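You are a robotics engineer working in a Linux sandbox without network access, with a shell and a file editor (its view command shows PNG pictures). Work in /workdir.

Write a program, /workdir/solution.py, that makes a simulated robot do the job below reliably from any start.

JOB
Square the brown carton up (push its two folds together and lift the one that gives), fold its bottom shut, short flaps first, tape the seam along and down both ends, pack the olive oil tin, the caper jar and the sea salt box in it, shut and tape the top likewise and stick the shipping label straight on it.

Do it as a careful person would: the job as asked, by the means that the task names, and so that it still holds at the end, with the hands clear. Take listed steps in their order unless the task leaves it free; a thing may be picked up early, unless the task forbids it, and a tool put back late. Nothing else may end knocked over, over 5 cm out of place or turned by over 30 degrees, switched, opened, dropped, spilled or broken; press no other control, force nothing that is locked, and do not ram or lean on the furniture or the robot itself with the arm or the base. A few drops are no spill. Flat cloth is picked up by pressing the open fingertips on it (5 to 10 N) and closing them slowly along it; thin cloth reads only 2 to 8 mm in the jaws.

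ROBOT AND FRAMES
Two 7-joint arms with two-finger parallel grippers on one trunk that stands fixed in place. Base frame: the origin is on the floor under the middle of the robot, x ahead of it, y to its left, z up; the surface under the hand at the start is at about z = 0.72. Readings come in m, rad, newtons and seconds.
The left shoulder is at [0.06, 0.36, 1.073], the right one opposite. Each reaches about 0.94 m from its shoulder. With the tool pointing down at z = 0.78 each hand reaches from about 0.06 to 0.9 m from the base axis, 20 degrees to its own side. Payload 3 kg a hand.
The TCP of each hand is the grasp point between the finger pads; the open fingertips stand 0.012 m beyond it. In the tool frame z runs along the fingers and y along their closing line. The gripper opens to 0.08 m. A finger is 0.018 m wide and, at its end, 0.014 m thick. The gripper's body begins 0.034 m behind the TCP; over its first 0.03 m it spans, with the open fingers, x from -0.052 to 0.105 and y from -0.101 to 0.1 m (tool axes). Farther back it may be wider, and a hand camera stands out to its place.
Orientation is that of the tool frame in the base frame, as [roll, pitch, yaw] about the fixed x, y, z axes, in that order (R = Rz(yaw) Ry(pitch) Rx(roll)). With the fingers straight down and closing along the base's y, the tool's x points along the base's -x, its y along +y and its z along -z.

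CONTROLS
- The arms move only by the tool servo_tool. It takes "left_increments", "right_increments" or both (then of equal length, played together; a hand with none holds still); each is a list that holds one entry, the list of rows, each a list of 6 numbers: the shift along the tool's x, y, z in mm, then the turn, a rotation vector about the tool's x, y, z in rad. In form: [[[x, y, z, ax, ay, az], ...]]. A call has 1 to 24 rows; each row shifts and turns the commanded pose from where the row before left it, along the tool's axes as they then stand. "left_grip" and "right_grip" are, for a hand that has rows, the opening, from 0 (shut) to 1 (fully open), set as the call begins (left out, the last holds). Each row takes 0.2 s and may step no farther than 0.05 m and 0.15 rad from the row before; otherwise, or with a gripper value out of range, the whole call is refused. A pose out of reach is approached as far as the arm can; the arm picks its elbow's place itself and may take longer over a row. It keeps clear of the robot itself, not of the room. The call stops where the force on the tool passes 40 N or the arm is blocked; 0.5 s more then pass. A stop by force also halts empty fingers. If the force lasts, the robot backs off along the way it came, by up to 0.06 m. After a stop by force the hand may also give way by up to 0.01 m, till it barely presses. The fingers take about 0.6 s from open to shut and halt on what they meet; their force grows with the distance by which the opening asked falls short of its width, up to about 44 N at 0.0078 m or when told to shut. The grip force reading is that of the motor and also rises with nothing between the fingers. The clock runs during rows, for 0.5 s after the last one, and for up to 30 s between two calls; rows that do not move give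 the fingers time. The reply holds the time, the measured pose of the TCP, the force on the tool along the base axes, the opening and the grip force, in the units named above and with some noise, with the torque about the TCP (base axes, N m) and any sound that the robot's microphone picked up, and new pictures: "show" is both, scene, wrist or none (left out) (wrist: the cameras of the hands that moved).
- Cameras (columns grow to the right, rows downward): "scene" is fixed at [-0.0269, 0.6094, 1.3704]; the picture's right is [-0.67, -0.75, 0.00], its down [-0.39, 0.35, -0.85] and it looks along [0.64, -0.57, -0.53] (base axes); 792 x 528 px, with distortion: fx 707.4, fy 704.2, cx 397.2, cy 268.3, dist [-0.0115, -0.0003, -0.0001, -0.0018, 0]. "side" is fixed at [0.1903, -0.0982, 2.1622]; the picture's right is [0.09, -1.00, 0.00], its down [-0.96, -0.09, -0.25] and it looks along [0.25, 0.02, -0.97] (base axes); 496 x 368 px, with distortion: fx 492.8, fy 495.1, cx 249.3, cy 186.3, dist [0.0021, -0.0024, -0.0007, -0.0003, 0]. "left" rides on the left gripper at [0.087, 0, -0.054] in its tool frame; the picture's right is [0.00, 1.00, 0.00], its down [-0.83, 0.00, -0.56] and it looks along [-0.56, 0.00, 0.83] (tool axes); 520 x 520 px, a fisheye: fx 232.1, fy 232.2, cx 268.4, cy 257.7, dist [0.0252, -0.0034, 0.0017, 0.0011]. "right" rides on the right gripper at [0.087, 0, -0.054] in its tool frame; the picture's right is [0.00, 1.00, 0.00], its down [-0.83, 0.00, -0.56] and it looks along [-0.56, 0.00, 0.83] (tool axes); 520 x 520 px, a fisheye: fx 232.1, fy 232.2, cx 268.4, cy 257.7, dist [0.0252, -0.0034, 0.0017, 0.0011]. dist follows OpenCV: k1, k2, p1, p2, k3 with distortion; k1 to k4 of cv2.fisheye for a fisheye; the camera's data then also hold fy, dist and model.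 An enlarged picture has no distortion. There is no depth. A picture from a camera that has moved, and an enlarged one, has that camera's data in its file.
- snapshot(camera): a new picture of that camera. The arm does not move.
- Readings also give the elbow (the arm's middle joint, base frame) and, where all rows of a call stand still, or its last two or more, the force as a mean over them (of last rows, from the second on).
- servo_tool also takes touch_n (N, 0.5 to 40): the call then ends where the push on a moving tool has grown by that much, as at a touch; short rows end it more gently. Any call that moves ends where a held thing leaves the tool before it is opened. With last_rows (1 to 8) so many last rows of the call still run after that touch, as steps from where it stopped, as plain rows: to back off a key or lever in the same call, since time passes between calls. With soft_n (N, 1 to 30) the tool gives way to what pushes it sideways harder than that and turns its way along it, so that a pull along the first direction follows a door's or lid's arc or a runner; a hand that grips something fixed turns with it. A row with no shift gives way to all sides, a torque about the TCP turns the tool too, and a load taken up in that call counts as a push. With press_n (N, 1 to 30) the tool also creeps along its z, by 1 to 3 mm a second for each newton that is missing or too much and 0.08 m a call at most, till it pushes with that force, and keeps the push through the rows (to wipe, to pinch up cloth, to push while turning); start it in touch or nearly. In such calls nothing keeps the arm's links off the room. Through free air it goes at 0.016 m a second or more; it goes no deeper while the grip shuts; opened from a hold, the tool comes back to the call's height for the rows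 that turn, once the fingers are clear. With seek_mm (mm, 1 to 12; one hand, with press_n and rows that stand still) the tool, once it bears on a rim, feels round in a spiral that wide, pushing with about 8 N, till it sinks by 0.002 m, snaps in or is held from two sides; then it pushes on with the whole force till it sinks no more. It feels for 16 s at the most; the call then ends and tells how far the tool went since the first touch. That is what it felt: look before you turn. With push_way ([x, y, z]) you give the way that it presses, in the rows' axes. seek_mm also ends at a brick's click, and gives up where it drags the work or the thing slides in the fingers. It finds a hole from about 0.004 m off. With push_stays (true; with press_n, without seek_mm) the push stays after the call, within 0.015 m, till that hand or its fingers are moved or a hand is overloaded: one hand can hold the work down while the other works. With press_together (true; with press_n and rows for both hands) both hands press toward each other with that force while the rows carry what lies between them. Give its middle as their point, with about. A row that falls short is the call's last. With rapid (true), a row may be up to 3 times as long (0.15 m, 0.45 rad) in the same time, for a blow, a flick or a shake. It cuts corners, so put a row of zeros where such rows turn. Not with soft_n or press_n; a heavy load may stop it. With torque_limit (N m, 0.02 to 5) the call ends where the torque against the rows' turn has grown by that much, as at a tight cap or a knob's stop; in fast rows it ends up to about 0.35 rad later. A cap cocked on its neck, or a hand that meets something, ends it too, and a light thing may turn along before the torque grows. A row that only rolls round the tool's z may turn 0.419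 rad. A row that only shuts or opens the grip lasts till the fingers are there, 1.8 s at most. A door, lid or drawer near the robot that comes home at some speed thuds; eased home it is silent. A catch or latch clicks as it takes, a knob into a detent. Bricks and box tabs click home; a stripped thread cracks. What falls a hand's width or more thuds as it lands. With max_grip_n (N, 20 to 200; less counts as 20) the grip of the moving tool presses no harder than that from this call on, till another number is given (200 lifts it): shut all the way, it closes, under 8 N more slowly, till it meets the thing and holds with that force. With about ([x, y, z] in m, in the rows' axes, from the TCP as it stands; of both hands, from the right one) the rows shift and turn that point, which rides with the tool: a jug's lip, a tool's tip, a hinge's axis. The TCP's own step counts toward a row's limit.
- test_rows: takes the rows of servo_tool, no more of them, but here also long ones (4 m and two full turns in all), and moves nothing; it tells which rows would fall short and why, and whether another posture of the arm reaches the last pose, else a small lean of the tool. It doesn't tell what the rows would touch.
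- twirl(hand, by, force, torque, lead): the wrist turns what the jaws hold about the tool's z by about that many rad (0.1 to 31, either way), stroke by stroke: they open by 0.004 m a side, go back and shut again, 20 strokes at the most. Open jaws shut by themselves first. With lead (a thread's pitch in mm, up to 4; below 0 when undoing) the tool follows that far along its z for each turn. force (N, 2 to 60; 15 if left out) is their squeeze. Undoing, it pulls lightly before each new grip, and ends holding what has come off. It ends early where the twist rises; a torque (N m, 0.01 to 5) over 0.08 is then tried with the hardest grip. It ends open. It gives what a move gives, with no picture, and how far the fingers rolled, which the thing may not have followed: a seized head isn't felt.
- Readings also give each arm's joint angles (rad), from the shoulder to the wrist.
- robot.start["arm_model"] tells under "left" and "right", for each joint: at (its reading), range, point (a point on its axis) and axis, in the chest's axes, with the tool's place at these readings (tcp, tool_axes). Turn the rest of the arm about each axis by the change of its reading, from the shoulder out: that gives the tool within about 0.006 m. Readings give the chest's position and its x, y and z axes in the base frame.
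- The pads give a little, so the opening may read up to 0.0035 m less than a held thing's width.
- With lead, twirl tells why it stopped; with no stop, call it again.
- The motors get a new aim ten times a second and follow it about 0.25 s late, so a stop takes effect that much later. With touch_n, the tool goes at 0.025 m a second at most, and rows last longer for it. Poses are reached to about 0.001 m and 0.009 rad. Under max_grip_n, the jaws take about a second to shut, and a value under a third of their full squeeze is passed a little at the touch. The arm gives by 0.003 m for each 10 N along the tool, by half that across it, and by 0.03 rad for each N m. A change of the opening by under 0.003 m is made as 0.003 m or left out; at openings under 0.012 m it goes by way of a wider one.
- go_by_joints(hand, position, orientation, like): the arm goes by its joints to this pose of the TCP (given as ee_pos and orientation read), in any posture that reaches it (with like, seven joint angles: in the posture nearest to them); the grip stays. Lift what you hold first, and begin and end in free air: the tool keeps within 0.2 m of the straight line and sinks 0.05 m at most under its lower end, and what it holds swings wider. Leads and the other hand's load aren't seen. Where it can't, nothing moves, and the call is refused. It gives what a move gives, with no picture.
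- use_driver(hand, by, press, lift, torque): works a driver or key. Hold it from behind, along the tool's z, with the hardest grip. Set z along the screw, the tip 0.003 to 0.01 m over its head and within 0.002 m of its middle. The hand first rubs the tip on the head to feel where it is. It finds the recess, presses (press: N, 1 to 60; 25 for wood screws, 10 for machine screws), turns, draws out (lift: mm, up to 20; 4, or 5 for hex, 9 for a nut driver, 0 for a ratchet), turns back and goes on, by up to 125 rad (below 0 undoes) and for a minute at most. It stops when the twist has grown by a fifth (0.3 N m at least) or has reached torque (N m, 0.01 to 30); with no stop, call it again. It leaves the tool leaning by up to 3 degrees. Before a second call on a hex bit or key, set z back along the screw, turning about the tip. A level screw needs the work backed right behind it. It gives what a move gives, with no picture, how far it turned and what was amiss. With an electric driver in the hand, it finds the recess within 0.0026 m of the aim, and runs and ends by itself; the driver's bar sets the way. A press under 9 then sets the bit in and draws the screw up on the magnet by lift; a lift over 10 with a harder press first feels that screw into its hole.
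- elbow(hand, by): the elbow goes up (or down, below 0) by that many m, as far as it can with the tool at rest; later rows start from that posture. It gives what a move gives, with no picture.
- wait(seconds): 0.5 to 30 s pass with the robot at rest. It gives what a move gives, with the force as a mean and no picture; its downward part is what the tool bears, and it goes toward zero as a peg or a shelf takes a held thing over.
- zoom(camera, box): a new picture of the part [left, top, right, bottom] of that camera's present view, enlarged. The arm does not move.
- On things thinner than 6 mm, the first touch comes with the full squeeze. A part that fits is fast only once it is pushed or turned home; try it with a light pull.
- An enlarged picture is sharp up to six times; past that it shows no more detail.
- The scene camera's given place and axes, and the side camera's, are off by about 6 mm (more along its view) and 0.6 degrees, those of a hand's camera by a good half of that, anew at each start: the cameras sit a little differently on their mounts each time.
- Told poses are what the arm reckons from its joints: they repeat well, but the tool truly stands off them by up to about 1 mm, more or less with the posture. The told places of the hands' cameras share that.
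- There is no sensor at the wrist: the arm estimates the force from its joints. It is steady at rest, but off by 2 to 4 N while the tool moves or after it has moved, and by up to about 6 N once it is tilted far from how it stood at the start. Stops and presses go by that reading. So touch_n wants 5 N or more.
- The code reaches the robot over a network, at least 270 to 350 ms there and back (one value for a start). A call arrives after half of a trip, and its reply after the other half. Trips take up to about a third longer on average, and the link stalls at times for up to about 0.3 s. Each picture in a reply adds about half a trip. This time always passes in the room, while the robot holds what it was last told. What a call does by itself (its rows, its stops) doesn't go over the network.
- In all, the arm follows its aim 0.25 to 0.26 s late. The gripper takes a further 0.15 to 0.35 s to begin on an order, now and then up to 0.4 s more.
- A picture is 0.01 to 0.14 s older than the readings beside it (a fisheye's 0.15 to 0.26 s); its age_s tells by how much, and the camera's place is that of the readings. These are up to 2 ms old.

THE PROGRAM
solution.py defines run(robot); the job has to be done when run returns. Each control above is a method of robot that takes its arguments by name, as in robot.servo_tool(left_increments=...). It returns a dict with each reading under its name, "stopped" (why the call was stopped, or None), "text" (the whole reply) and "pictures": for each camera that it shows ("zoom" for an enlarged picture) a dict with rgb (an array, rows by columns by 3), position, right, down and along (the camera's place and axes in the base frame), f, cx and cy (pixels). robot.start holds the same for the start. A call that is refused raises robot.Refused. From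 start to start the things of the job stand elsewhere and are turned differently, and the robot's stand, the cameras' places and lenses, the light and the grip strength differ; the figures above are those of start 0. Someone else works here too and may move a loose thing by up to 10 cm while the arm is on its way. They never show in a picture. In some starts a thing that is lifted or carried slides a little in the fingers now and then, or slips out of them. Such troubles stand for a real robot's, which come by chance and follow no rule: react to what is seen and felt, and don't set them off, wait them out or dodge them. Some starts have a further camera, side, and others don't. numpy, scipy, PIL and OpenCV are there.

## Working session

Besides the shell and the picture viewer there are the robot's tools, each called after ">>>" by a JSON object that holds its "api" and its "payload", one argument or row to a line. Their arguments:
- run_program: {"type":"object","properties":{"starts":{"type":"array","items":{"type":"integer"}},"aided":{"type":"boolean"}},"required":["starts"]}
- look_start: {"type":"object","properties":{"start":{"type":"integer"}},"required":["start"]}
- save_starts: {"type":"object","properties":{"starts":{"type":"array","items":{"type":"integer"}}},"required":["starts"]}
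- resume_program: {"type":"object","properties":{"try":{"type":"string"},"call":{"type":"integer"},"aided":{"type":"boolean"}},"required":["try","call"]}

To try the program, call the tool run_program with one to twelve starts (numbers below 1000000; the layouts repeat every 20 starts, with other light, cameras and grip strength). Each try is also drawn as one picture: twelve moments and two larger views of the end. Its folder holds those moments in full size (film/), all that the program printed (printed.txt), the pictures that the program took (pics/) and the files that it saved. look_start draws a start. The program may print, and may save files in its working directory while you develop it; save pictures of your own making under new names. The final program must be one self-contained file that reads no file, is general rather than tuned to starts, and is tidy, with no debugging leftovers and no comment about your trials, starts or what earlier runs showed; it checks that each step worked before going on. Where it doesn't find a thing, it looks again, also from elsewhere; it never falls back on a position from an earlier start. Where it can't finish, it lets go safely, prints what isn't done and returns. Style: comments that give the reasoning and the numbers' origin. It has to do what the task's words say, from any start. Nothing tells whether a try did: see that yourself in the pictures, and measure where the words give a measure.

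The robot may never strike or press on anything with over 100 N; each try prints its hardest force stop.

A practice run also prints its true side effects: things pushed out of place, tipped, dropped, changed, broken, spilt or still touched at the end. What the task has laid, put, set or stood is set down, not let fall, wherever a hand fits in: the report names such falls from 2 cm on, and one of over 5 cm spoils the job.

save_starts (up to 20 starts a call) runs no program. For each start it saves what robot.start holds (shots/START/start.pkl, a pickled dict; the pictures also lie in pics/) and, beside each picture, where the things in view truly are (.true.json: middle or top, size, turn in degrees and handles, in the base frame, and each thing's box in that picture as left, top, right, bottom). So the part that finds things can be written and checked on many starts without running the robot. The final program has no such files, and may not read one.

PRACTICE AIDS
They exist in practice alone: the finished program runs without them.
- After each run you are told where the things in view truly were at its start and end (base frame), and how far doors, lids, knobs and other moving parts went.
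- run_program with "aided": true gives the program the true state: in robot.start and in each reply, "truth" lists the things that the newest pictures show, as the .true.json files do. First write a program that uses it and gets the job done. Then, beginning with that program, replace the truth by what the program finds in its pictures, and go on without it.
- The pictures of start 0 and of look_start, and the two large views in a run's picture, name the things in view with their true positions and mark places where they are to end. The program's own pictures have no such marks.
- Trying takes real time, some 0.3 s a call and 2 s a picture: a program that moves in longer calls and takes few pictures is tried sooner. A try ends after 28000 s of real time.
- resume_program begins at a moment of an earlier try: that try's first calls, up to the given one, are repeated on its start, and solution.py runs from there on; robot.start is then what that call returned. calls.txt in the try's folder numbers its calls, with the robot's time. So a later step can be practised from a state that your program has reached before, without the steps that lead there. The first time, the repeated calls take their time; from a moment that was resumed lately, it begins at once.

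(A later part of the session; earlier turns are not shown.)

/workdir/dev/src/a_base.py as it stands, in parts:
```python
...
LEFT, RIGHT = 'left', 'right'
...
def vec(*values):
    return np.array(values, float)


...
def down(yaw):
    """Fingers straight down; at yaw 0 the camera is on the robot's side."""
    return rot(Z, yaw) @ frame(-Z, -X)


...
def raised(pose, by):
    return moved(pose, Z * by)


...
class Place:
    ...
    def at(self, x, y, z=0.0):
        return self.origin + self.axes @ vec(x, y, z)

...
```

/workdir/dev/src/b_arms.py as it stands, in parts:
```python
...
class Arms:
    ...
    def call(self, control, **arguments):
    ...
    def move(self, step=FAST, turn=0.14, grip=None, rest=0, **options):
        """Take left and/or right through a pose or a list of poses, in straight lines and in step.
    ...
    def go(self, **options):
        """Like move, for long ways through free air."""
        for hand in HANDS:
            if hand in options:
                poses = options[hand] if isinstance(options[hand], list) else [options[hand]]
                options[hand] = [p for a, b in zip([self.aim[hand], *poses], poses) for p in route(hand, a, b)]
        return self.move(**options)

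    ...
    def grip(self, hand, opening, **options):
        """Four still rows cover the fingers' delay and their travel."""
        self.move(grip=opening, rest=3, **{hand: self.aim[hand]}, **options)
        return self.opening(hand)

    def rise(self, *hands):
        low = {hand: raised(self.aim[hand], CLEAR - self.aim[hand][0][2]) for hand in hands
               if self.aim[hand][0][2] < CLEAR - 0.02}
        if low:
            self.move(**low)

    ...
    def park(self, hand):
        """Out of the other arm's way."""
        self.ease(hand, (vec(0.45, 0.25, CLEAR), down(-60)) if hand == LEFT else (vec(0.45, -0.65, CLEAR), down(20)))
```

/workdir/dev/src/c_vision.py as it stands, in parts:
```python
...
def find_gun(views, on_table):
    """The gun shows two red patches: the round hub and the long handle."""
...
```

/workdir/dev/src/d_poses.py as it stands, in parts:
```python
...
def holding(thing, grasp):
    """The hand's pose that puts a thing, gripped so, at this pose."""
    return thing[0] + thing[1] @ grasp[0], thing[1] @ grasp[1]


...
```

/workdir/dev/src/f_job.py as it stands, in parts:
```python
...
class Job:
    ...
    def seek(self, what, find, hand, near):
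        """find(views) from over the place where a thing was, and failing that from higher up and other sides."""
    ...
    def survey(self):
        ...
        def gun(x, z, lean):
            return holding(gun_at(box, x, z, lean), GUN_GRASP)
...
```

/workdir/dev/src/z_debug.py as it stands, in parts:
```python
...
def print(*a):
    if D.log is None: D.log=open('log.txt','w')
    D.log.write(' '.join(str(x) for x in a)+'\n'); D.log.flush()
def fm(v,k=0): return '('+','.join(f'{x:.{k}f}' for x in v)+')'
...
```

View /tmp/a.jpg

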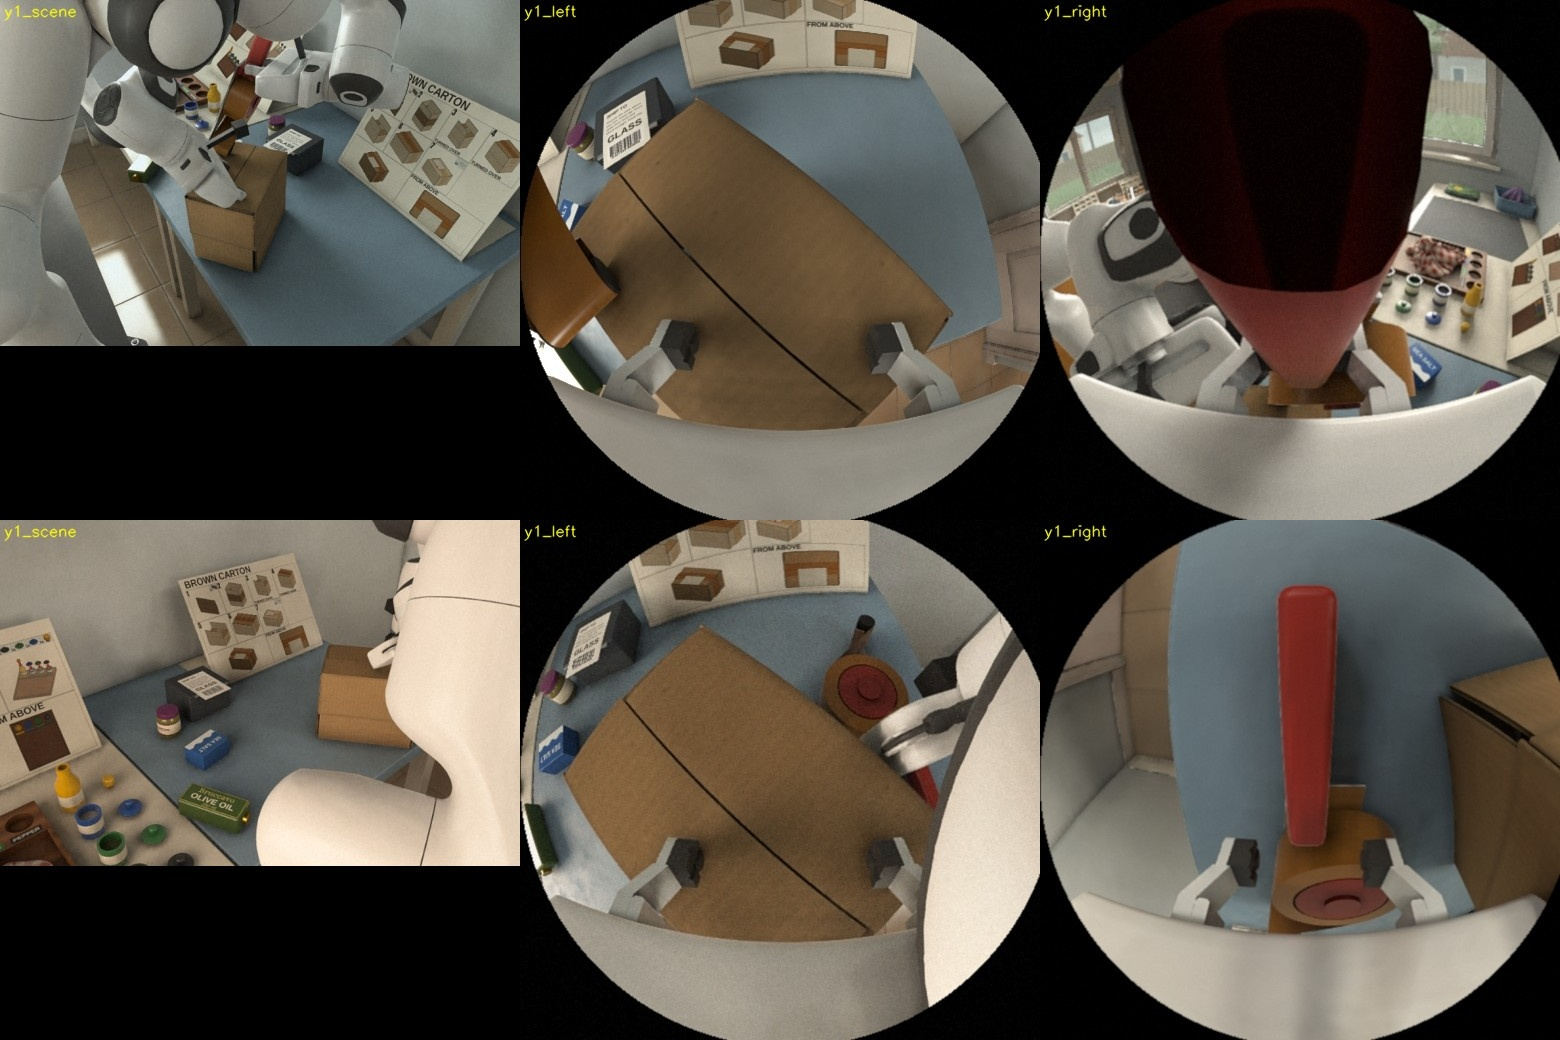

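```bash
cd /workdir/dev; cat > e45.py <<'E'
def run(robot):
    job=Job(robot); arms=job.arms; job.survey(); room=job.room; arms.park(LEFT)
    def st(tag):
        r=arms.call('wait',seconds=1); t=[t for t in arms.call('snapshot',camera='right')['truth'] if t['name']=='red tape gun']
        print('   ',tag,'ff%.0f o%.1f'%(r['right_finger_force'],r['right_opening']*1000),'F',fm(r['right_contact_force'],1),'M',fm(r['right_moment'],2),'tilt',t and t[0]['tilt'])
    for gx,gz in ((0.04,0.002),(0.053,0.002),(0.053,-0.006)):
        place,view=job.seek('tape gun', lambda views: find_gun(views, room.on_table), RIGHT, room.gun.at(0.08, 0))
        pose=holding((place.origin,place.axes),(vec(gx,0,gz),down(0))); print(gx,gz)
        arms.go(right=[raised(pose,.2),raised(pose,.1)],grip=0.04); arms.move(right=raised(pose,.05),step=.02); arms.move(right=pose,step=.005)
        st('open'); arms.grip(RIGHT,0); st('shut')
        arms.move(right=raised(pose,.04),step=.01); st('lift'); job.view(RIGHT)
        arms.move(right=raised(pose,.2),step=.03); st('high'); arms.call('wait',seconds=4); st('later'); job.view(RIGHT)
        arms.move(right=raised(pose,.12),step=.03); arms.move(right=raised(pose,.001),step=.005); st('down'); arms.grip(RIGHT,0.04); arms.rise(RIGHT)
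E
./B e45.py
```

```text
(no output)
```

>>> {"api": "run_program", "payload": {
  "starts": [1,4,2],
  "aided": true
}}

```text
start 1: the program ran to its end; ended at 163 s after 92 calls; force stops 0; side effects: none; picture: runs/069_start1/film.png
truly, at the start (base frame, m): brown carton middle [0.524, -0.131, 0.722], turned -102.0 degrees; olive oil tin middle [0.454, 0.08, 0.74], turned -110.0 degrees; brown carton inside top [0.481, -0.121, 0.793], turned -102.0 degrees; caper jar middle [0.764, 0.087, 0.753], turned 89.0 degrees; sea salt box middle [0.608, 0.108, 0.74], turned -26.0 degrees; shipping label middle [0.711, -0.043, 0.795], turned -76.0 degrees; green lid middle [0.513, 0.265, 0.732], turned -90.0 degrees; blue lid middle [0.598, 0.265, 0.732], turned -90.0 degrees; black lid middle [0.428, 0.265, 0.732], turned -90.0 degrees; brown carton back wall middle [0.495, -0.267, 0.731], turned to 178.0 degrees (shut 90.0, open 0.0); brown carton right wall middle [0.488, -0.302, 0.724], turned to 2.0 degrees (shut 90.0, open 0.0); brown carton back top flap middle [0.58, -0.285, 0.731], turned to 0.0 degrees (shut 90.0, open 0.0); oregano pot middle [0.513, 0.34, 0.743], turned -90.0 degrees; yellow stopper middle [0.683, 0.265, 0.733], turned -90.0 degrees; brown carton right top flap middle [0.569, -0.319, 0.724], turned to -0.0 degrees (shut 90.0, open 0.0); brown carton back bottom flap middle [0.411, -0.25, 0.731], turned to 0.0 degrees (shut 90.0, open 0.0)
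truly, at the end (base frame, m): olive oil tin middle [0.454, 0.08, 0.74], turned -110.0 degrees; brown carton inside top [0.481, -0.121, 0.793], turned -102.0 degrees; caper jar middle [0.764, 0.087, 0.753], turned 89.0 degrees; sea salt box middle [0.608, 0.108, 0.74], turned -26.0 degrees; shipping label middle [0.711, -0.043, 0.795], turned -76.0 degrees; red tape gun middle [0.531, -0.46, 0.749], turned 11.0 degrees; black lid middle [0.428, 0.265, 0.732], turned -90.0 degrees; pepper pot middle [0.428, 0.34, 0.743], turned -90.0 degrees; green lid middle [0.513, 0.265, 0.732], turned -90.0 degrees; oregano pot middle [0.513, 0.34, 0.743], turned -90.0 degrees; blue lid middle [0.598, 0.265, 0.732], turned -90.0 degrees; salt pot middle [0.598, 0.34, 0.743], turned -90.0 degrees; brown carton right top flap middle [0.569, -0.319, 0.724], turned to -0.0 degrees (shut 90.0, open 0.0); brown carton right wall middle [0.488, -0.302, 0.724], turned to 2.0 degrees (shut 90.0, open 0.0); oil cruet middle [0.683, 0.34, 0.767], turned -90.0 degrees; brown carton back top flap middle [0.58, -0.285, 0.731], turned to 0.0 degrees (shut 90.0, open 0.0)
truly, parts that move: brown carton back wall turns from 90 (shut) to 0 (open) degrees: 178 at the start, 178 to 178 on the way, 178 at the end; brown carton right wall turns from 90 (shut) to 0 (open) degrees: 2 at the start, 2 to 2 on the way, 2 at the end; brown carton back top flap turns from 90 (shut) to 0 (open) degrees: 0 at the start, 0 to 0 on the way, 0 at the end; brown carton right top flap turns from 90 (shut) to 0 (open) degrees: -0 at the start, -0 to -0 on the way, -0 at the end; brown carton back bottom flap turns from 90 (shut) to 0 (open) degrees: 0 at the start, 0 to 0 on the way, 0 at the end; brown carton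 left bottom flap turns from 90 (shut) to 0 (open) degrees: 0 at the start, 0 to 0 on the way, 0 at the end; brown carton front bottom flap turns from 90 (shut) to 0 (open) degrees: 0 at the start, 0 to 0 on the way, 0 at the end; brown carton left wall turns from 90 (shut) to 0 (open) degrees: 2 at the start, 2 to 2 on the way, 2 at the end

start 4: the program crashed; ended at 42 s after 26 calls; force stops 0; side effects: none; picture: runs/069_start4/film.png
truly, at the start (base frame, m): brown carton middle [0.552, -0.034, 0.722], turned -95.0 degrees; olive oil tin middle [0.421, 0.143, 0.74], turned -178.0 degrees; brown carton inside top [0.508, -0.03, 0.793], turned -95.0 degrees; caper jar middle [0.358, 0.236, 0.753], turned 135.0 degrees; sea salt box middle [0.583, 0.157, 0.74], turned -43.0 degrees; shipping label middle [0.704, 0.076, 0.795], turned -69.0 degrees; green lid middle [0.463, 0.365, 0.732], turned -90.0 degrees; blue lid middle [0.548, 0.365, 0.732], turned -90.0 degrees; black lid middle [0.378, 0.365, 0.732], turned -90.0 degrees; yellow stopper middle [0.633, 0.365, 0.733], turned -90.0 degrees; oregano pot middle [0.463, 0.44, 0.743], turned -90.0 degrees; salt pot middle [0.548, 0.44, 0.743], turned -90.0 degrees; brown carton back top flap middle [0.626, -0.181, 0.731], turned to 0.0 degrees (shut 90.0, open 0.0); oil cruet middle [0.633, 0.44, 0.767], turned -90.0 degrees; brown carton back wall middle [0.54, -0.173, 0.731], turned to 178.0 degrees (shut 90.0, open 0.0); pepper pot middle [0.378, 0.44, 0.743], turned -90.0 degrees
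truly, at the end (base frame, m): olive oil tin middle [0.421, 0.143, 0.74], turned -178.0 degrees; brown carton inside top [0.508, -0.03, 0.793], turned -95.0 degrees; caper jar middle [0.358, 0.236, 0.753], turned 135.0 degrees; sea salt box middle [0.583, 0.157, 0.74], turned -43.0 degrees; shipping label middle [0.704, 0.076, 0.795], turned -69.0 degrees; red tape gun middle [0.56, -0.475, 0.749], turned 71.0 degrees; brown carton right wall middle [0.537, -0.208, 0.724], turned to 2.0 degrees (shut 90.0, open 0.0); brown carton right top flap middle [0.619, -0.215, 0.724], turned to -0.0 degrees (shut 90.0, open 0.0); brown carton back wall middle [0.54, -0.173, 0.731], turned to 178.0 degrees (shut 90.0, open 0.0); brown carton right bottom flap middle [0.455, -0.2, 0.724], turned to -0.0 degrees (shut 90.0, open 0.0); brown carton back top flap middle [0.626, -0.181, 0.731], turned to 0.0 degrees (shut 90.0, open 0.0); brown carton back bottom flap middle [0.454, -0.165, 0.731], turned to 0.0 degrees (shut 90.0, open 0.0); carton leaflet middle [0.885, -0.221, 0.853], turned -90.0 degrees; black lid middle [0.378, 0.365, 0.732], turned -90.0 degrees; oregano pot middle [0.463, 0.44, 0.743], turned -90.0 degrees; brown carton front top flap middle [0.638, -0.041, 0.722], turned to 0.0 degrees (shut 90.0, open 0.0)
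truly, parts that move: brown carton back top flap turns from 90 (shut) to 0 (open) degrees: 0 at the start, 0 to 0 on the way, 0 at the end; brown carton back wall turns from 90 (shut) to 0 (open) degrees: 178 at the start, 178 to 178 on the way, 178 at the end; brown carton left bottom flap turns from 90 (shut) to 0 (open) degrees: 0 at the start, 0 to 0 on the way, 0 at the end; brown carton front bottom flap turns from 90 (shut) to 0 (open) degrees: 0 at the start, 0 to 0 on the way, 0 at the end; brown carton left wall turns from 90 (shut) to 0 (open) degrees: 2 at the start, 2 to 2 on the way, 2 at the end; brown carton back bottom flap turns from 90 (shut) to 0 (open) degrees: 0 at the start, 0 to 0 on the way, 0 at the end; brown carton left top flap turns from 90 (shut) to 0 (open) degrees: 0 at the start, 0 to 0 on the way, 0 at the end; brown carton front top flap turns from 90 (shut) to 0 (open) degrees: 0 at the start, 0 to 0 on the way, 0 at the end
Traceback (most recent call last):
  File "solution.py", line 2140, in run
    arms.move(right=raised(pose,.2),step=.03); st('high'); arms.call('wait',seconds=4); st('later'); job.view(RIGHT)
    ~~~~~~~~~^^^^^^^^^^^^^^^^^^^^^^^^^^^^^^^^
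  File "solution.py", line 332, in move
    raise Trouble(reply['stopped'] or 'a pose was out of reach')
<run_path>.Trouble: stopped in row 6 (right hand): the held thing left the tool; the commanded pose is now the measured one

start 2: the program ran to its end; ended at 160 s after 92 calls; force stops 0; side effects: none; picture: runs/069_start2/film.png
truly, at the start (base frame, m): brown carton middle [0.532, -0.028, 0.722], turned -72.0 degrees; olive oil tin middle [0.485, 0.247, 0.74], turned 9.0 degrees; brown carton inside top [0.49, -0.042, 0.793], turned -72.0 degrees; caper jar middle [0.587, 0.157, 0.753], turned -26.0 degrees; sea salt box middle [0.831, 0.198, 0.74], turned 160.0 degrees; shipping label middle [0.747, 0.074, 0.795], turned -87.0 degrees; brown carton back wall middle [0.575, -0.161, 0.731], turned to 178.0 degrees (shut 90.0, open 0.0); brown carton back top flap middle [0.657, -0.135, 0.731], turned to 0.0 degrees (shut 90.0, open 0.0); brown carton right wall middle [0.586, -0.195, 0.724], turned to 2.0 degrees (shut 90.0, open 0.0); brown carton right top flap middle [0.664, -0.17, 0.724], turned to -0.0 degrees (shut 90.0, open 0.0); brown carton back bottom flap middle [0.493, -0.188, 0.731], turned to 0.0 degrees (shut 90.0, open 0.0); brown carton right bottom flap middle [0.507, -0.22, 0.724], turned to -0.0 degrees (shut 90.0, open 0.0); brown carton front top flap middle [0.614, -0.002, 0.722], turned to 0.0 degrees (shut 90.0, open 0.0); brown carton left wall middle [0.521, 0.005, 0.728], turned to 2.0 degrees (shut 90.0, open 0.0); brown carton left top flap middle [0.6, 0.031, 0.728], turned to 0.0 degrees (shut 90.0, open 0.0); brown carton front bottom flap middle [0.45, -0.054, 0.722], turned to 0.0 degrees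 (shut 90.0, open 0.0)
truly, at the end (base frame, m): brown carton middle [0.532, -0.028, 0.722], turned -72.0 degrees; olive oil tin middle [0.485, 0.247, 0.74], turned 9.0 degrees; brown carton inside top [0.49, -0.042, 0.793], turned -72.0 degrees; caper jar middle [0.587, 0.157, 0.753], turned -26.0 degrees; sea salt box middle [0.831, 0.198, 0.74], turned 160.0 degrees; shipping label middle [0.747, 0.074, 0.795], turned -87.0 degrees; red tape gun middle [0.634, -0.366, 0.749], turned 13.0 degrees; black lid middle [0.478, 0.365, 0.732], turned -90.0 degrees; green lid middle [0.563, 0.365, 0.732], turned -90.0 degrees; pepper pot middle [0.478, 0.44, 0.743], turned -90.0 degrees; oregano pot middle [0.563, 0.44, 0.743], turned -90.0 degrees; brown carton right wall middle [0.586, -0.195, 0.724], turned to 2.0 degrees (shut 90.0, open 0.0); brown carton right bottom flap middle [0.507, -0.22, 0.724], turned to -0.0 degrees (shut 90.0, open 0.0); brown carton back wall middle [0.575, -0.161, 0.731], turned to 178.0 degrees (shut 90.0, open 0.0); brown carton back bottom flap middle [0.493, -0.188, 0.731], turned to 0.0 degrees (shut 90.0, open 0.0); blue lid middle [0.648, 0.365, 0.732], turned -90.0 degrees
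truly, parts that move: brown carton back wall turns from 90 (shut) to 0 (open) degrees: 178 at the start, 178 to 178 on the way, 178 at the end; brown carton back top flap turns from 90 (shut) to 0 (open) degrees: 0 at the start, 0 to 0 on the way, 0 at the end; brown carton right wall turns from 90 (shut) to 0 (open) degrees: 2 at the start, 2 to 2 on the way, 2 at the end; brown carton right top flap turns from 90 (shut) to 0 (open) degrees: -0 at the start, -0 to -0 on the way, -0 at the end; brown carton back bottom flap turns from 90 (shut) to 0 (open) degrees: 0 at the start, 0 to 0 on the way, 0 at the end; brown carton right bottom flap turns from 90 (shut) to 0 (open) degrees: -0 at the start, -0 to -0 on the way, -0 at the end; brown carton front top flap turns from 90 (shut) to 0 (open) degrees: 0 at the start, 0 to 0 on the way, 0 at the end; brown carton left wall turns from 90 (shut) to 0 (open) degrees: 2 at the start, 2 to 2 on the way, 2 at the end
```

```bash
cd /workdir; dev/G 69 | head -3; grep -hv "find_\|plan_" runs/069*/log.txt | cut -c1-150
```

```text
== 069_start1
0.04 0.002
    open ff0 o40.1 F (-0.2,-1.1,-0.5) M (0.17,-0.12,0.18) tilt 0
0.04 0.002
    open ff0 o40.1 F (-0.2,-1.1,-0.5) M (0.17,-0.12,0.18) tilt 0
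    shut ff24 o22.1 F (-1.2,-1.0,-0.1) M (0.17,-0.41,0.20) tilt 0
    lift ff24 o22.1 F (-1.1,-1.7,-3.2) M (0.07,0.11,-0.05) tilt 1
  #25 moved red tape gun (531,-462,749)->(530,-460,788) yaw11.0 tilt1
    high ff24 o22.1 F (0.1,-0.2,-3.7) M (0.02,0.36,0.06) tilt 20
    later ff24 o22.1 F (0.1,-0.1,-3.7) M (0.00,0.35,0.07) tilt 20
  #32 moved red tape gun (530,-460,788)->(527,-461,933) yaw10.0 tilt20
    down ff24 o22.1 F (0.7,-1.7,0.6) M (0.07,-0.06,-0.08) tilt 0
  #40 moved red tape gun (527,-461,933)->(531,-461,749) yaw11.0 tilt0
0.053 0.002
    open ff0 o40.1 F (0.1,-1.7,0.9) M (0.21,-0.04,-0.03) tilt 0
    shut ff24 o22.1 F (-0.3,-1.8,0.9) M (0.08,-0.22,-0.02) tilt 0
    lift ff24 o22.1 F (0.5,-0.3,-4.3) M (-0.27,0.25,-0.03) tilt 0
  #52 moved red tape gun (531,-461,749)->(531,-459,789) yaw11.0 tilt0
    high ff24 o22.1 F (-0.1,-0.9,-3.5) M (0.02,0.21,0.05) tilt 0
    later ff24 o22.1 F (-0.3,-0.9,-3.4) M (0.04,0.20,0.06) tilt 0
  #59 moved red tape gun (531,-459,789)->(531,-460,949) yaw11.0 tilt0
    down ff24 o22.1 F (1.8,-0.3,-2.4) M (0.01,0.29,-0.03) tilt 0
  #67 moved red tape gun (531,-460,949)->(531,-460,749) yaw11.0 tilt0
0.053 -0.006
    open ff0 o40.1 F (0.7,-0.6,0.8) M (0.03,0.07,0.02) tilt 0
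    shut ff24 o22.1 F (0.7,-0.9,0.3) M (0.00,0.00,0.03) tilt 0
    lift ff24 o22.1 F (-0.1,-0.4,-4.3) M (-0.01,0.14,-0.06) tilt 1
  #79 moved red tape gun (531,-460,749)->(530,-460,788) yaw11.0 tilt1
    high ff25 o22.1 F (-1.1,-1.2,-3.6) M (0.02,0.33,0.00) tilt 16
    later ff24 o22.1 F (-1.3,-1.1,-3.5) M (0.01,0.29,0.00) tilt 16
  #86 moved red tape gun (530,-460,788)->(531,-459,939) yaw11.0 tilt16
    down ff24 o22.1 F (-0.9,0.8,6.3) M (0.37,-0.06,0.31) tilt 0
0.04 0.002
    open ff0 o40.0 F (0.7,3.7,-0.6) M (-0.47,-0.04,-0.15) tilt 0
    shut ff38 o22.0 F (1.0,1.0,0.8) M (-0.10,0.17,-0.08) tilt 0
    lift ff38 o22.0 F (1.5,1.5,-2.8) M (-0.35,0.53,-0.24) tilt 0
  #25 moved red tape gun (635,-372,749)->(634,-370,789) yaw11.0 tilt0
    high ff38 o22.0 F (-0.2,3.5,-3.8) M (-0.35,0.22,0.05) tilt 0
    later ff38 o22.0 F (-0.3,3.5,-3.8) M (-0.33,0.21,0.04) tilt 0
  #32 moved red tape gun (634,-370,789)->(634,-370,949) yaw11.0 tilt0
    down ff38 o22.0 F (0.2,1.8,-1.1) M (-0.46,0.08,-0.07) tilt 0
  #40 moved red tape gun (634,-370,949)->(635,-370,749) yaw11.0 tilt0
0.053 0.002
    open ff0 o40.0 F (-0.9,2.4,2.1) M (-0.37,-0.21,-0.11) tilt 0
    shut ff38 o22.0 F (-1.1,3.2,0.9) M (-0.45,0.16,-0.19) tilt 0
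    lift ff38 o22.0 F (1.6,3.0,-3.7) M (-0.39,0.28,-0.18) tilt 0
  #52 moved red tape gun (635,-370,749)->(634,-368,788) yaw12.0 tilt0
    high ff38 o22.0 F (0.6,1.9,-4.4) M (-0.46,0.17,-0.45) tilt 0
    later ff38 o22.0 F (0.6,1.8,-4.4) M (-0.46,0.18,-0.46) tilt 0
  #59 moved red tape gun (634,-368,788)->(634,-369,949) yaw12.0 tilt0
    down ff38 o22.0 F (-0.6,2.2,-2.7) M (-0.24,0.17,-0.14) tilt 0
  #67 moved red tape gun (634,-369,949)->(634,-368,749) yaw12.0 tilt0
0.053 -0.006
    open ff0 o40.0 F (0.1,3.2,2.0) M (-0.19,-0.07,0.09) tilt 0
    shut ff38 o22.0 F (2.1,2.5,1.4) M (-0.26,0.36,-0.15) tilt 0
    lift ff38 o22.0 F (0.6,1.7,-3.1) M (-0.34,0.08,-0.09) tilt 0
  #79 moved red tape gun (634,-368,749)->(633,-366,789) yaw13.0 tilt0
    high ff38 o22.0 F (-0.3,1.6,-3.1) M (-0.37,0.22,-0.33) tilt 0
    later ff38 o22.0 F (-0.3,1.5,-3.1) M (-0.37,0.22,-0.31) tilt 0
  #86 moved red tape gun (633,-366,789)->(633,-366,950) yaw13.0 tilt0
    down ff38 o22.0 F (-1.1,2.5,-3.3) M (-0.41,-0.04,-0.04) tilt 0
0.04 0.002
    open ff0 o40.0 F (0.2,1.2,-0.1) M (-0.18,0.09,0.13) tilt 0
    shut ff21 o22.0 F (-0.4,1.0,-0.5) M (-0.17,0.08,0.11) tilt 0
    lift ff21 o22.0 F (0.0,0.8,-5.3) M (-0.28,0.05,0.28) tilt 12
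  #25 moved red tape gun (594,-363,749)->(592,-363,779) yaw7.0 tilt12
  #26 servo stopped in row 6 (right hand): the held thing left the tool; the commanded pose is now the measured one
```

```bash
cd /workdir; sed -n 12,24p runs/068_start3/log.txt | cut -c1-170; q(){ awk -v a=$2 -v b=$3 '$1>=a&&$1<=b' runs/068_start$1/q.txt | cut -c1-90; }; q 3 13 21; echo; grep -A14 "^\[7\]" runs/068_start5/log.txt | cut -c1-150; echo; grep -A6 "^\[9\]\|^\[10\]" runs/068_start0/log.txt | cut -c1-100; q 0 316 322; q 0 336 342;  ls runs/068_start3/v01*; dev/M @68_3 3 500 v015l v016l y1_left; cp /tmp/a.jpg /tmp/b.jpg;  dev/M @68_5 3 500 v168l y1_scene v162r; python3 -c "
import cv2,numpy as np;cv2.imwrite('/tmp/a.jpg',np.vstack([cv2.imread('/tmp/b.jpg'),cv2.imread('/tmp/a.jpg')]))"
```

```text
[1] squaring the carton #8 t11
  plan_squaring (465,-174,-8.8) ['caper jar'] 1.8s
  find_good jar (478,-16,-45.0) e(1.2,0.9,0.0)
  plan_pick (120, 0, 0)  0.0s
  plan_parking (569,31,-45.0)  4.1s
  refit v015l (480,-16,-45.0) e(-0.7,-0.1,0.0)
  #17 FORCE left (-1,4,29)
squaring the carton: the caper jar is not between the fingers
  TROUBLE1 #20 square:1614 slide_flat:1594 cleared:1506 <genexpr>:1506 set_aside:1561 take:1532 check_held:1538 
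  #28 moved caper jar (479,-16,753)->(454,-7,746) yaw75.0 tilt90
  #29 see (480,-204,27.2) d(0,-15) (2) a0.91 e(-0.8,2.1,-0.3)max2.6 dyaw0.2 
  #29 see (480,-204,27.2) d(-14,0) (2) a0.92 e(-0.8,2.1,-0.2)max2.6 dyaw0.2 
  #29 see (480,-204,27.2) d(1,15) (2) a0.92 e(-0.8,2.1,-0.1)max2.6 dyaw0.2 
14 33 servo L(477,-16,872) F(0,-0,-1) o73.9 q(0.7,0.3,0.0,2.2,-0.0,0.6,-1.1) R(450,-650,11
16 35 servo L(479,-17,832) F(0,0,-0) o73.9 q(0.7,0.4,0.0,2.2,-0.0,0.6,-1.1) R(450,-650,110
17 37 servo L(481,-18,795) F(-1,4,29) o74.6 q(0.7,0.5,0.1,2.1,-0.0,0.5,-1.1) R(449,-650,11
18 39 servo L(479,-17,781) F(1,-1,0) o0.0 q(0.7,0.6,0.0,2.1,-0.0,0.5,-1.1) R(450,-650,1100
19 41 servo L(479,-17,811) F(-1,-0,-1) o0.0 q(0.7,0.5,0.1,2.2,-0.0,0.5,-1.1) R(450,-650,11
20 43 servo L(479,-17,811) F(-2,0,-1) o73.6 q(0.7,0.5,0.1,2.2,-0.0,0.5,-1.1) R(450,-650,11

[7] standing it on its bottom #163 t392
  plan_top (464,-185,41.5)  1.9s
  hover (-10.9,8.1) -1.0 a0.34
standing it on its bottom: the carton has been moved
  TROUBLE1 #168 stand_up:1730 tip_over:1662 hover:1460 
  #177 see (466,-161,79.6) d(13,11) (1,-0,0,0) a0.37 e(29.7,16.6,0.3)max105.7 dyaw-0.4 kbf=90 fbf=90 lbf=90 rbf=90
  #177 see (454,-213,78.0) d(1,4) (-1,17,-12,16,14) a0.25 e(25.2,-1.0,-91.7)max172.2 dyaw-2.0 kbf=90 fbf=90 lbf=90 rbf=90
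  #177 see (449,-211,-94.9) d(-4,21) (1,11,-77,22,-76) a0.16 e(16.5,5.9,-91.7)max169.5 dyaw5.1 kbf=90 fbf=90 lbf=90 rbf=90
  #177 see (455,-213,78.5) d(2,4) (-1,52,-12,60,15) a0.20 e(25.7,-0.9,-91.7)max172.3 dyaw-1.5 kbf=90 fbf=90 lbf=90 rbf=90
  #177 see (455,-213,78.9) d(3,4) (-0,62,21,61,20) a0.22 e(26.0,-0.8,-91.7)max172.5 dyaw-1.1 kbf=90 fbf=90 lbf=90 rbf=90
  #177 see (455,-213,79.1) d(3,4) (-0,90,90,90,90) a0.22 e(26.3,-0.9,-91.7)max172.6 dyaw-0.9 kbf=90 fbf=90 lbf=90 rbf=90
  #181 see (465,-159,78.7) d(11,6) (0,0,0,0) a0.33 e(17.2,18.8,0.2)max105.4 dyaw-1.3 kbf=90 fbf=90 lbf=90 lw=89 rbf=90
  #181 see (429,-171,-12.3) d(5,-6) (-0,28,2,-0,7) a0.36 e(-2.0,2.8,-56.2)max170.4 dyaw-2.3 kbf=90 fbf=90 lbf=90 lw=89 rbf=90
  #181 see (433,-209,-98.3) d(-6,16) (1,13,-77,16,-78) a0.16 e(6.6,-5.8,-56.2)max167.1 dyaw1.7 kbf=90 fbf=90 lbf=90 lw=89 rbf=90
  #181 see (430,-171,-12.5) d(6,-6) (-1,75,2,62,7) a0.36 e(-0.8,2.2,-56.2)max170.8 dyaw-2.5 kbf=90 fbf=90 lbf=90 lw=89 rbf=90

[9] packing the olive oil tin #306 t702
  find_good tin (481,255,21.5) e(4.2,-2.2,177.5)
  plan_pick (0, -14, 0)  0.0s
  refit v312l (484,255,24.4) e(1.5,-1.3,-179.6)
  #326 moved olive oil tin (481,252,740)->(478,-132,747) yaw-138.0 tilt0
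  #327 see (464,-142,42.4) d(-1,-1) (-2,3,-79,3,-73) a0.72 e(-0.8,-0.0,0.3)max1.3 dyaw-0.6 kbf=90 kt
[10] packing the caper jar #327 t748
  find_good jar (760,174,-45.0) e(1.9,0.0,0.0)
  plan_pick (120, 16, 0)  0.0s
  refit v332l (761,175,-45.0) e(0.8,0.2,0.0)
  #340 servo stopped in row 7 (left hand): the force on the tool changed by as much as was asked; th
  #346 moved caper jar (762,175,753)->(398,-187,760) yaw172.0 tilt0
  #347 see (464,-142,42.4) d(-0,-0) (-2,3,-79,4,-73) a0.74 e(-0.9,0.2,0.3)max1.6 dyaw-0.6 kbf=90 ktf
316 725 servo L(439,233,786) F(0,-1,-3) o54.0 q(-0.3,0.3,0.5,2.6,-1.5,0.3,-1.1) R(450,-650
317 727 servo L(438,234,1000) F(-2,-0,-2) o54.0 q(-0.0,-0.5,0.4,2.8,0.0,0.6,-2.4) R(450,-6
318 731 servo L(452,-156,1000) F(-3,-2,0) o54.0 q(0.3,0.5,0.7,1.8,-0.3,1.0,-1.3) R(450,-65
319 734 servo L(452,-155,844) F(1,-1,-4) o54.0 q(0.4,0.7,0.6,1.8,-0.5,0.8,-1.2) R(450,-650
320 737 servo L(452,-155,795) F(0,0,1) o54.0 q(0.4,0.8,0.5,1.8,-0.6,0.7,-1.1) R(450,-650,1
321 739 servo L(452,-156,795) F(-0,0,3) o60.8 q(0.4,0.8,0.5,1.8,-0.6,0.7,-1.1) R(450,-650,
322 741 servo L(451,-155,835) F(0,-3,-2) o60.8 q(0.4,0.7,0.6,1.8,-0.5,0.8,-1.2) R(450,-650
336 770 servo L(762,179,811) F(-0,-2,-2) o49.6 q(-0.0,0.9,0.3,1.4,0.0,0.9,-1.7) R(450,-650
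337 772 servo L(762,179,999) F(-1,-2,-1) o49.6 q(-0.1,0.7,0.3,1.3,0.1,1.2,-1.6) R(450,-650
338 777 servo L(414,-187,998) F(2,-1,-0) o49.6 q(0.4,0.4,0.6,1.8,0.0,1.0,-1.5) R(450,-650,
339 780 servo L(414,-188,849) F(-1,-1,-0) o49.6 q(0.4,0.7,0.5,1.8,-0.1,0.7,-1.4) R(450,-65
340 782 servo L(414,-188,832) F(0,-4,3) o49.6 q(0.4,0.7,0.5,1.8,-0.1,0.6,-1.4) R(450,-650,
341 784 servo L(414,-188,832) F(-1,-1,5) o58.8 q(0.5,0.7,0.5,1.8,-0.1,0.7,-1.4) R(450,-650
342 786 servo L(414,-188,872) F(-2,-1,0) o58.8 q(0.4,0.6,0.6,1.8,-0.1,0.7,-1.4) R(450,-650
runs/068_start3/v013l.json
runs/068_start3/v013l.png
runs/068_start3/v015l.json
runs/068_start3/v015l.png
```

View /tmp/a.jpg

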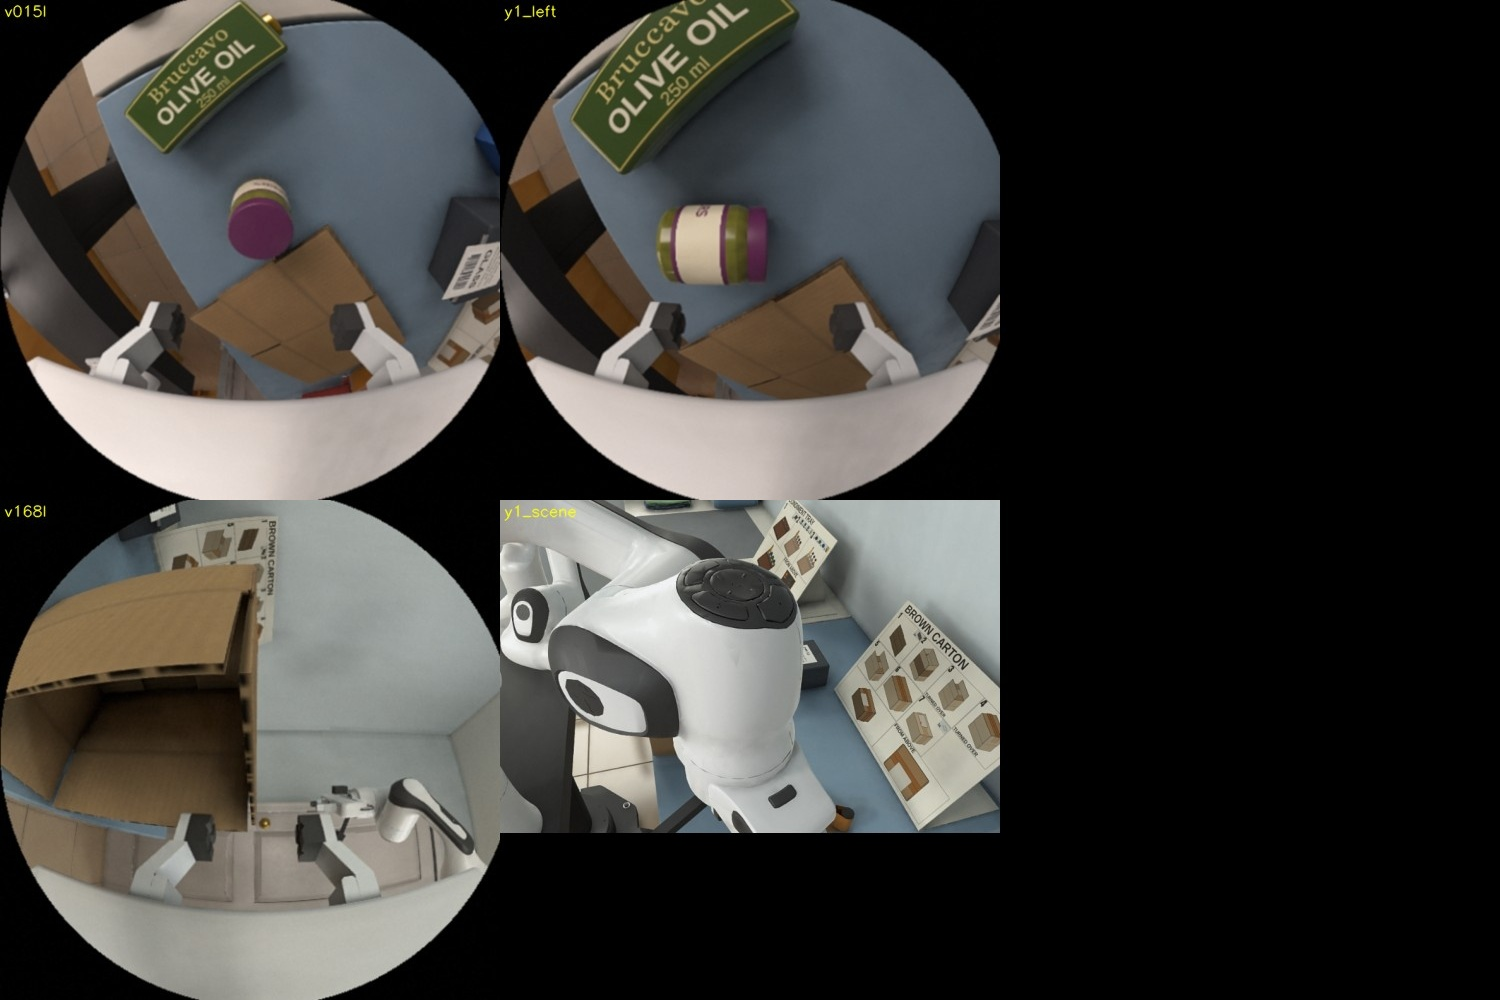

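```bash
cd /workdir/dev; cat v3.py | head -40; grep -B3 "^\[7\]" ../runs/068_start5/log.txt | cut -c1-150; ./M @68_0 3 520 v310l v312l v013l
```

```text
import glob,json,time,sys,pickle
exec(''.join(open(f).read() for f in sorted(glob.glob('/workdir/dev/src/[a-f]_*.py'))))
np.set_printoptions(precision=2,suppress=True,linewidth=200)
def rd(p): return glob.glob(f'/workdir/runs/{p}*')[0]
def lv(run,name):
    n=rd(run)+'/'+name; p=json.load(open(n+'.json')); p['rgb']=cv2.imread(n+'.png')[...,::-1].copy()
    e=object.__new__(Eye); e.cast=np.float32(p['cast']); e.table_level=p['level']; e.mount=np.array(p['mount'])
    v=View(p,e); v.truth=p['truth']; return v
def draw(v,blocks,k=2):
    im=cv2.resize(v.picture['rgb'][...,::-1],None,fx=k,fy=k,interpolation=cv2.INTER_CUBIC)
    for u in v.project(Outline(blocks,v).points(blocks))[0]: cv2.circle(im,tuple(int(x) for x in (u+.5)*k),1,(0,255,0),-1)
    return im
  #151 see (468,-200,0.0) d(-8,0) (1,90,90,90,90) a0.70 e(-0.7,0.1,0.0)max1.2 dyaw0.0 kbf=90 fbf=90 lbf=90 lw=89 rbf=90
  plan_on_end (483,-185,-10.0)  0.0s
  #163 see (482,-187,-10.2) d(-0,-1) (0,-2,-0,2) a0.67 e(-0.7,-0.7,0.3)max2.3 dyaw-0.2 kbf=90 fbf=90 lbf=90 rbf=90
[7] standing it on its bottom #163 t392
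```

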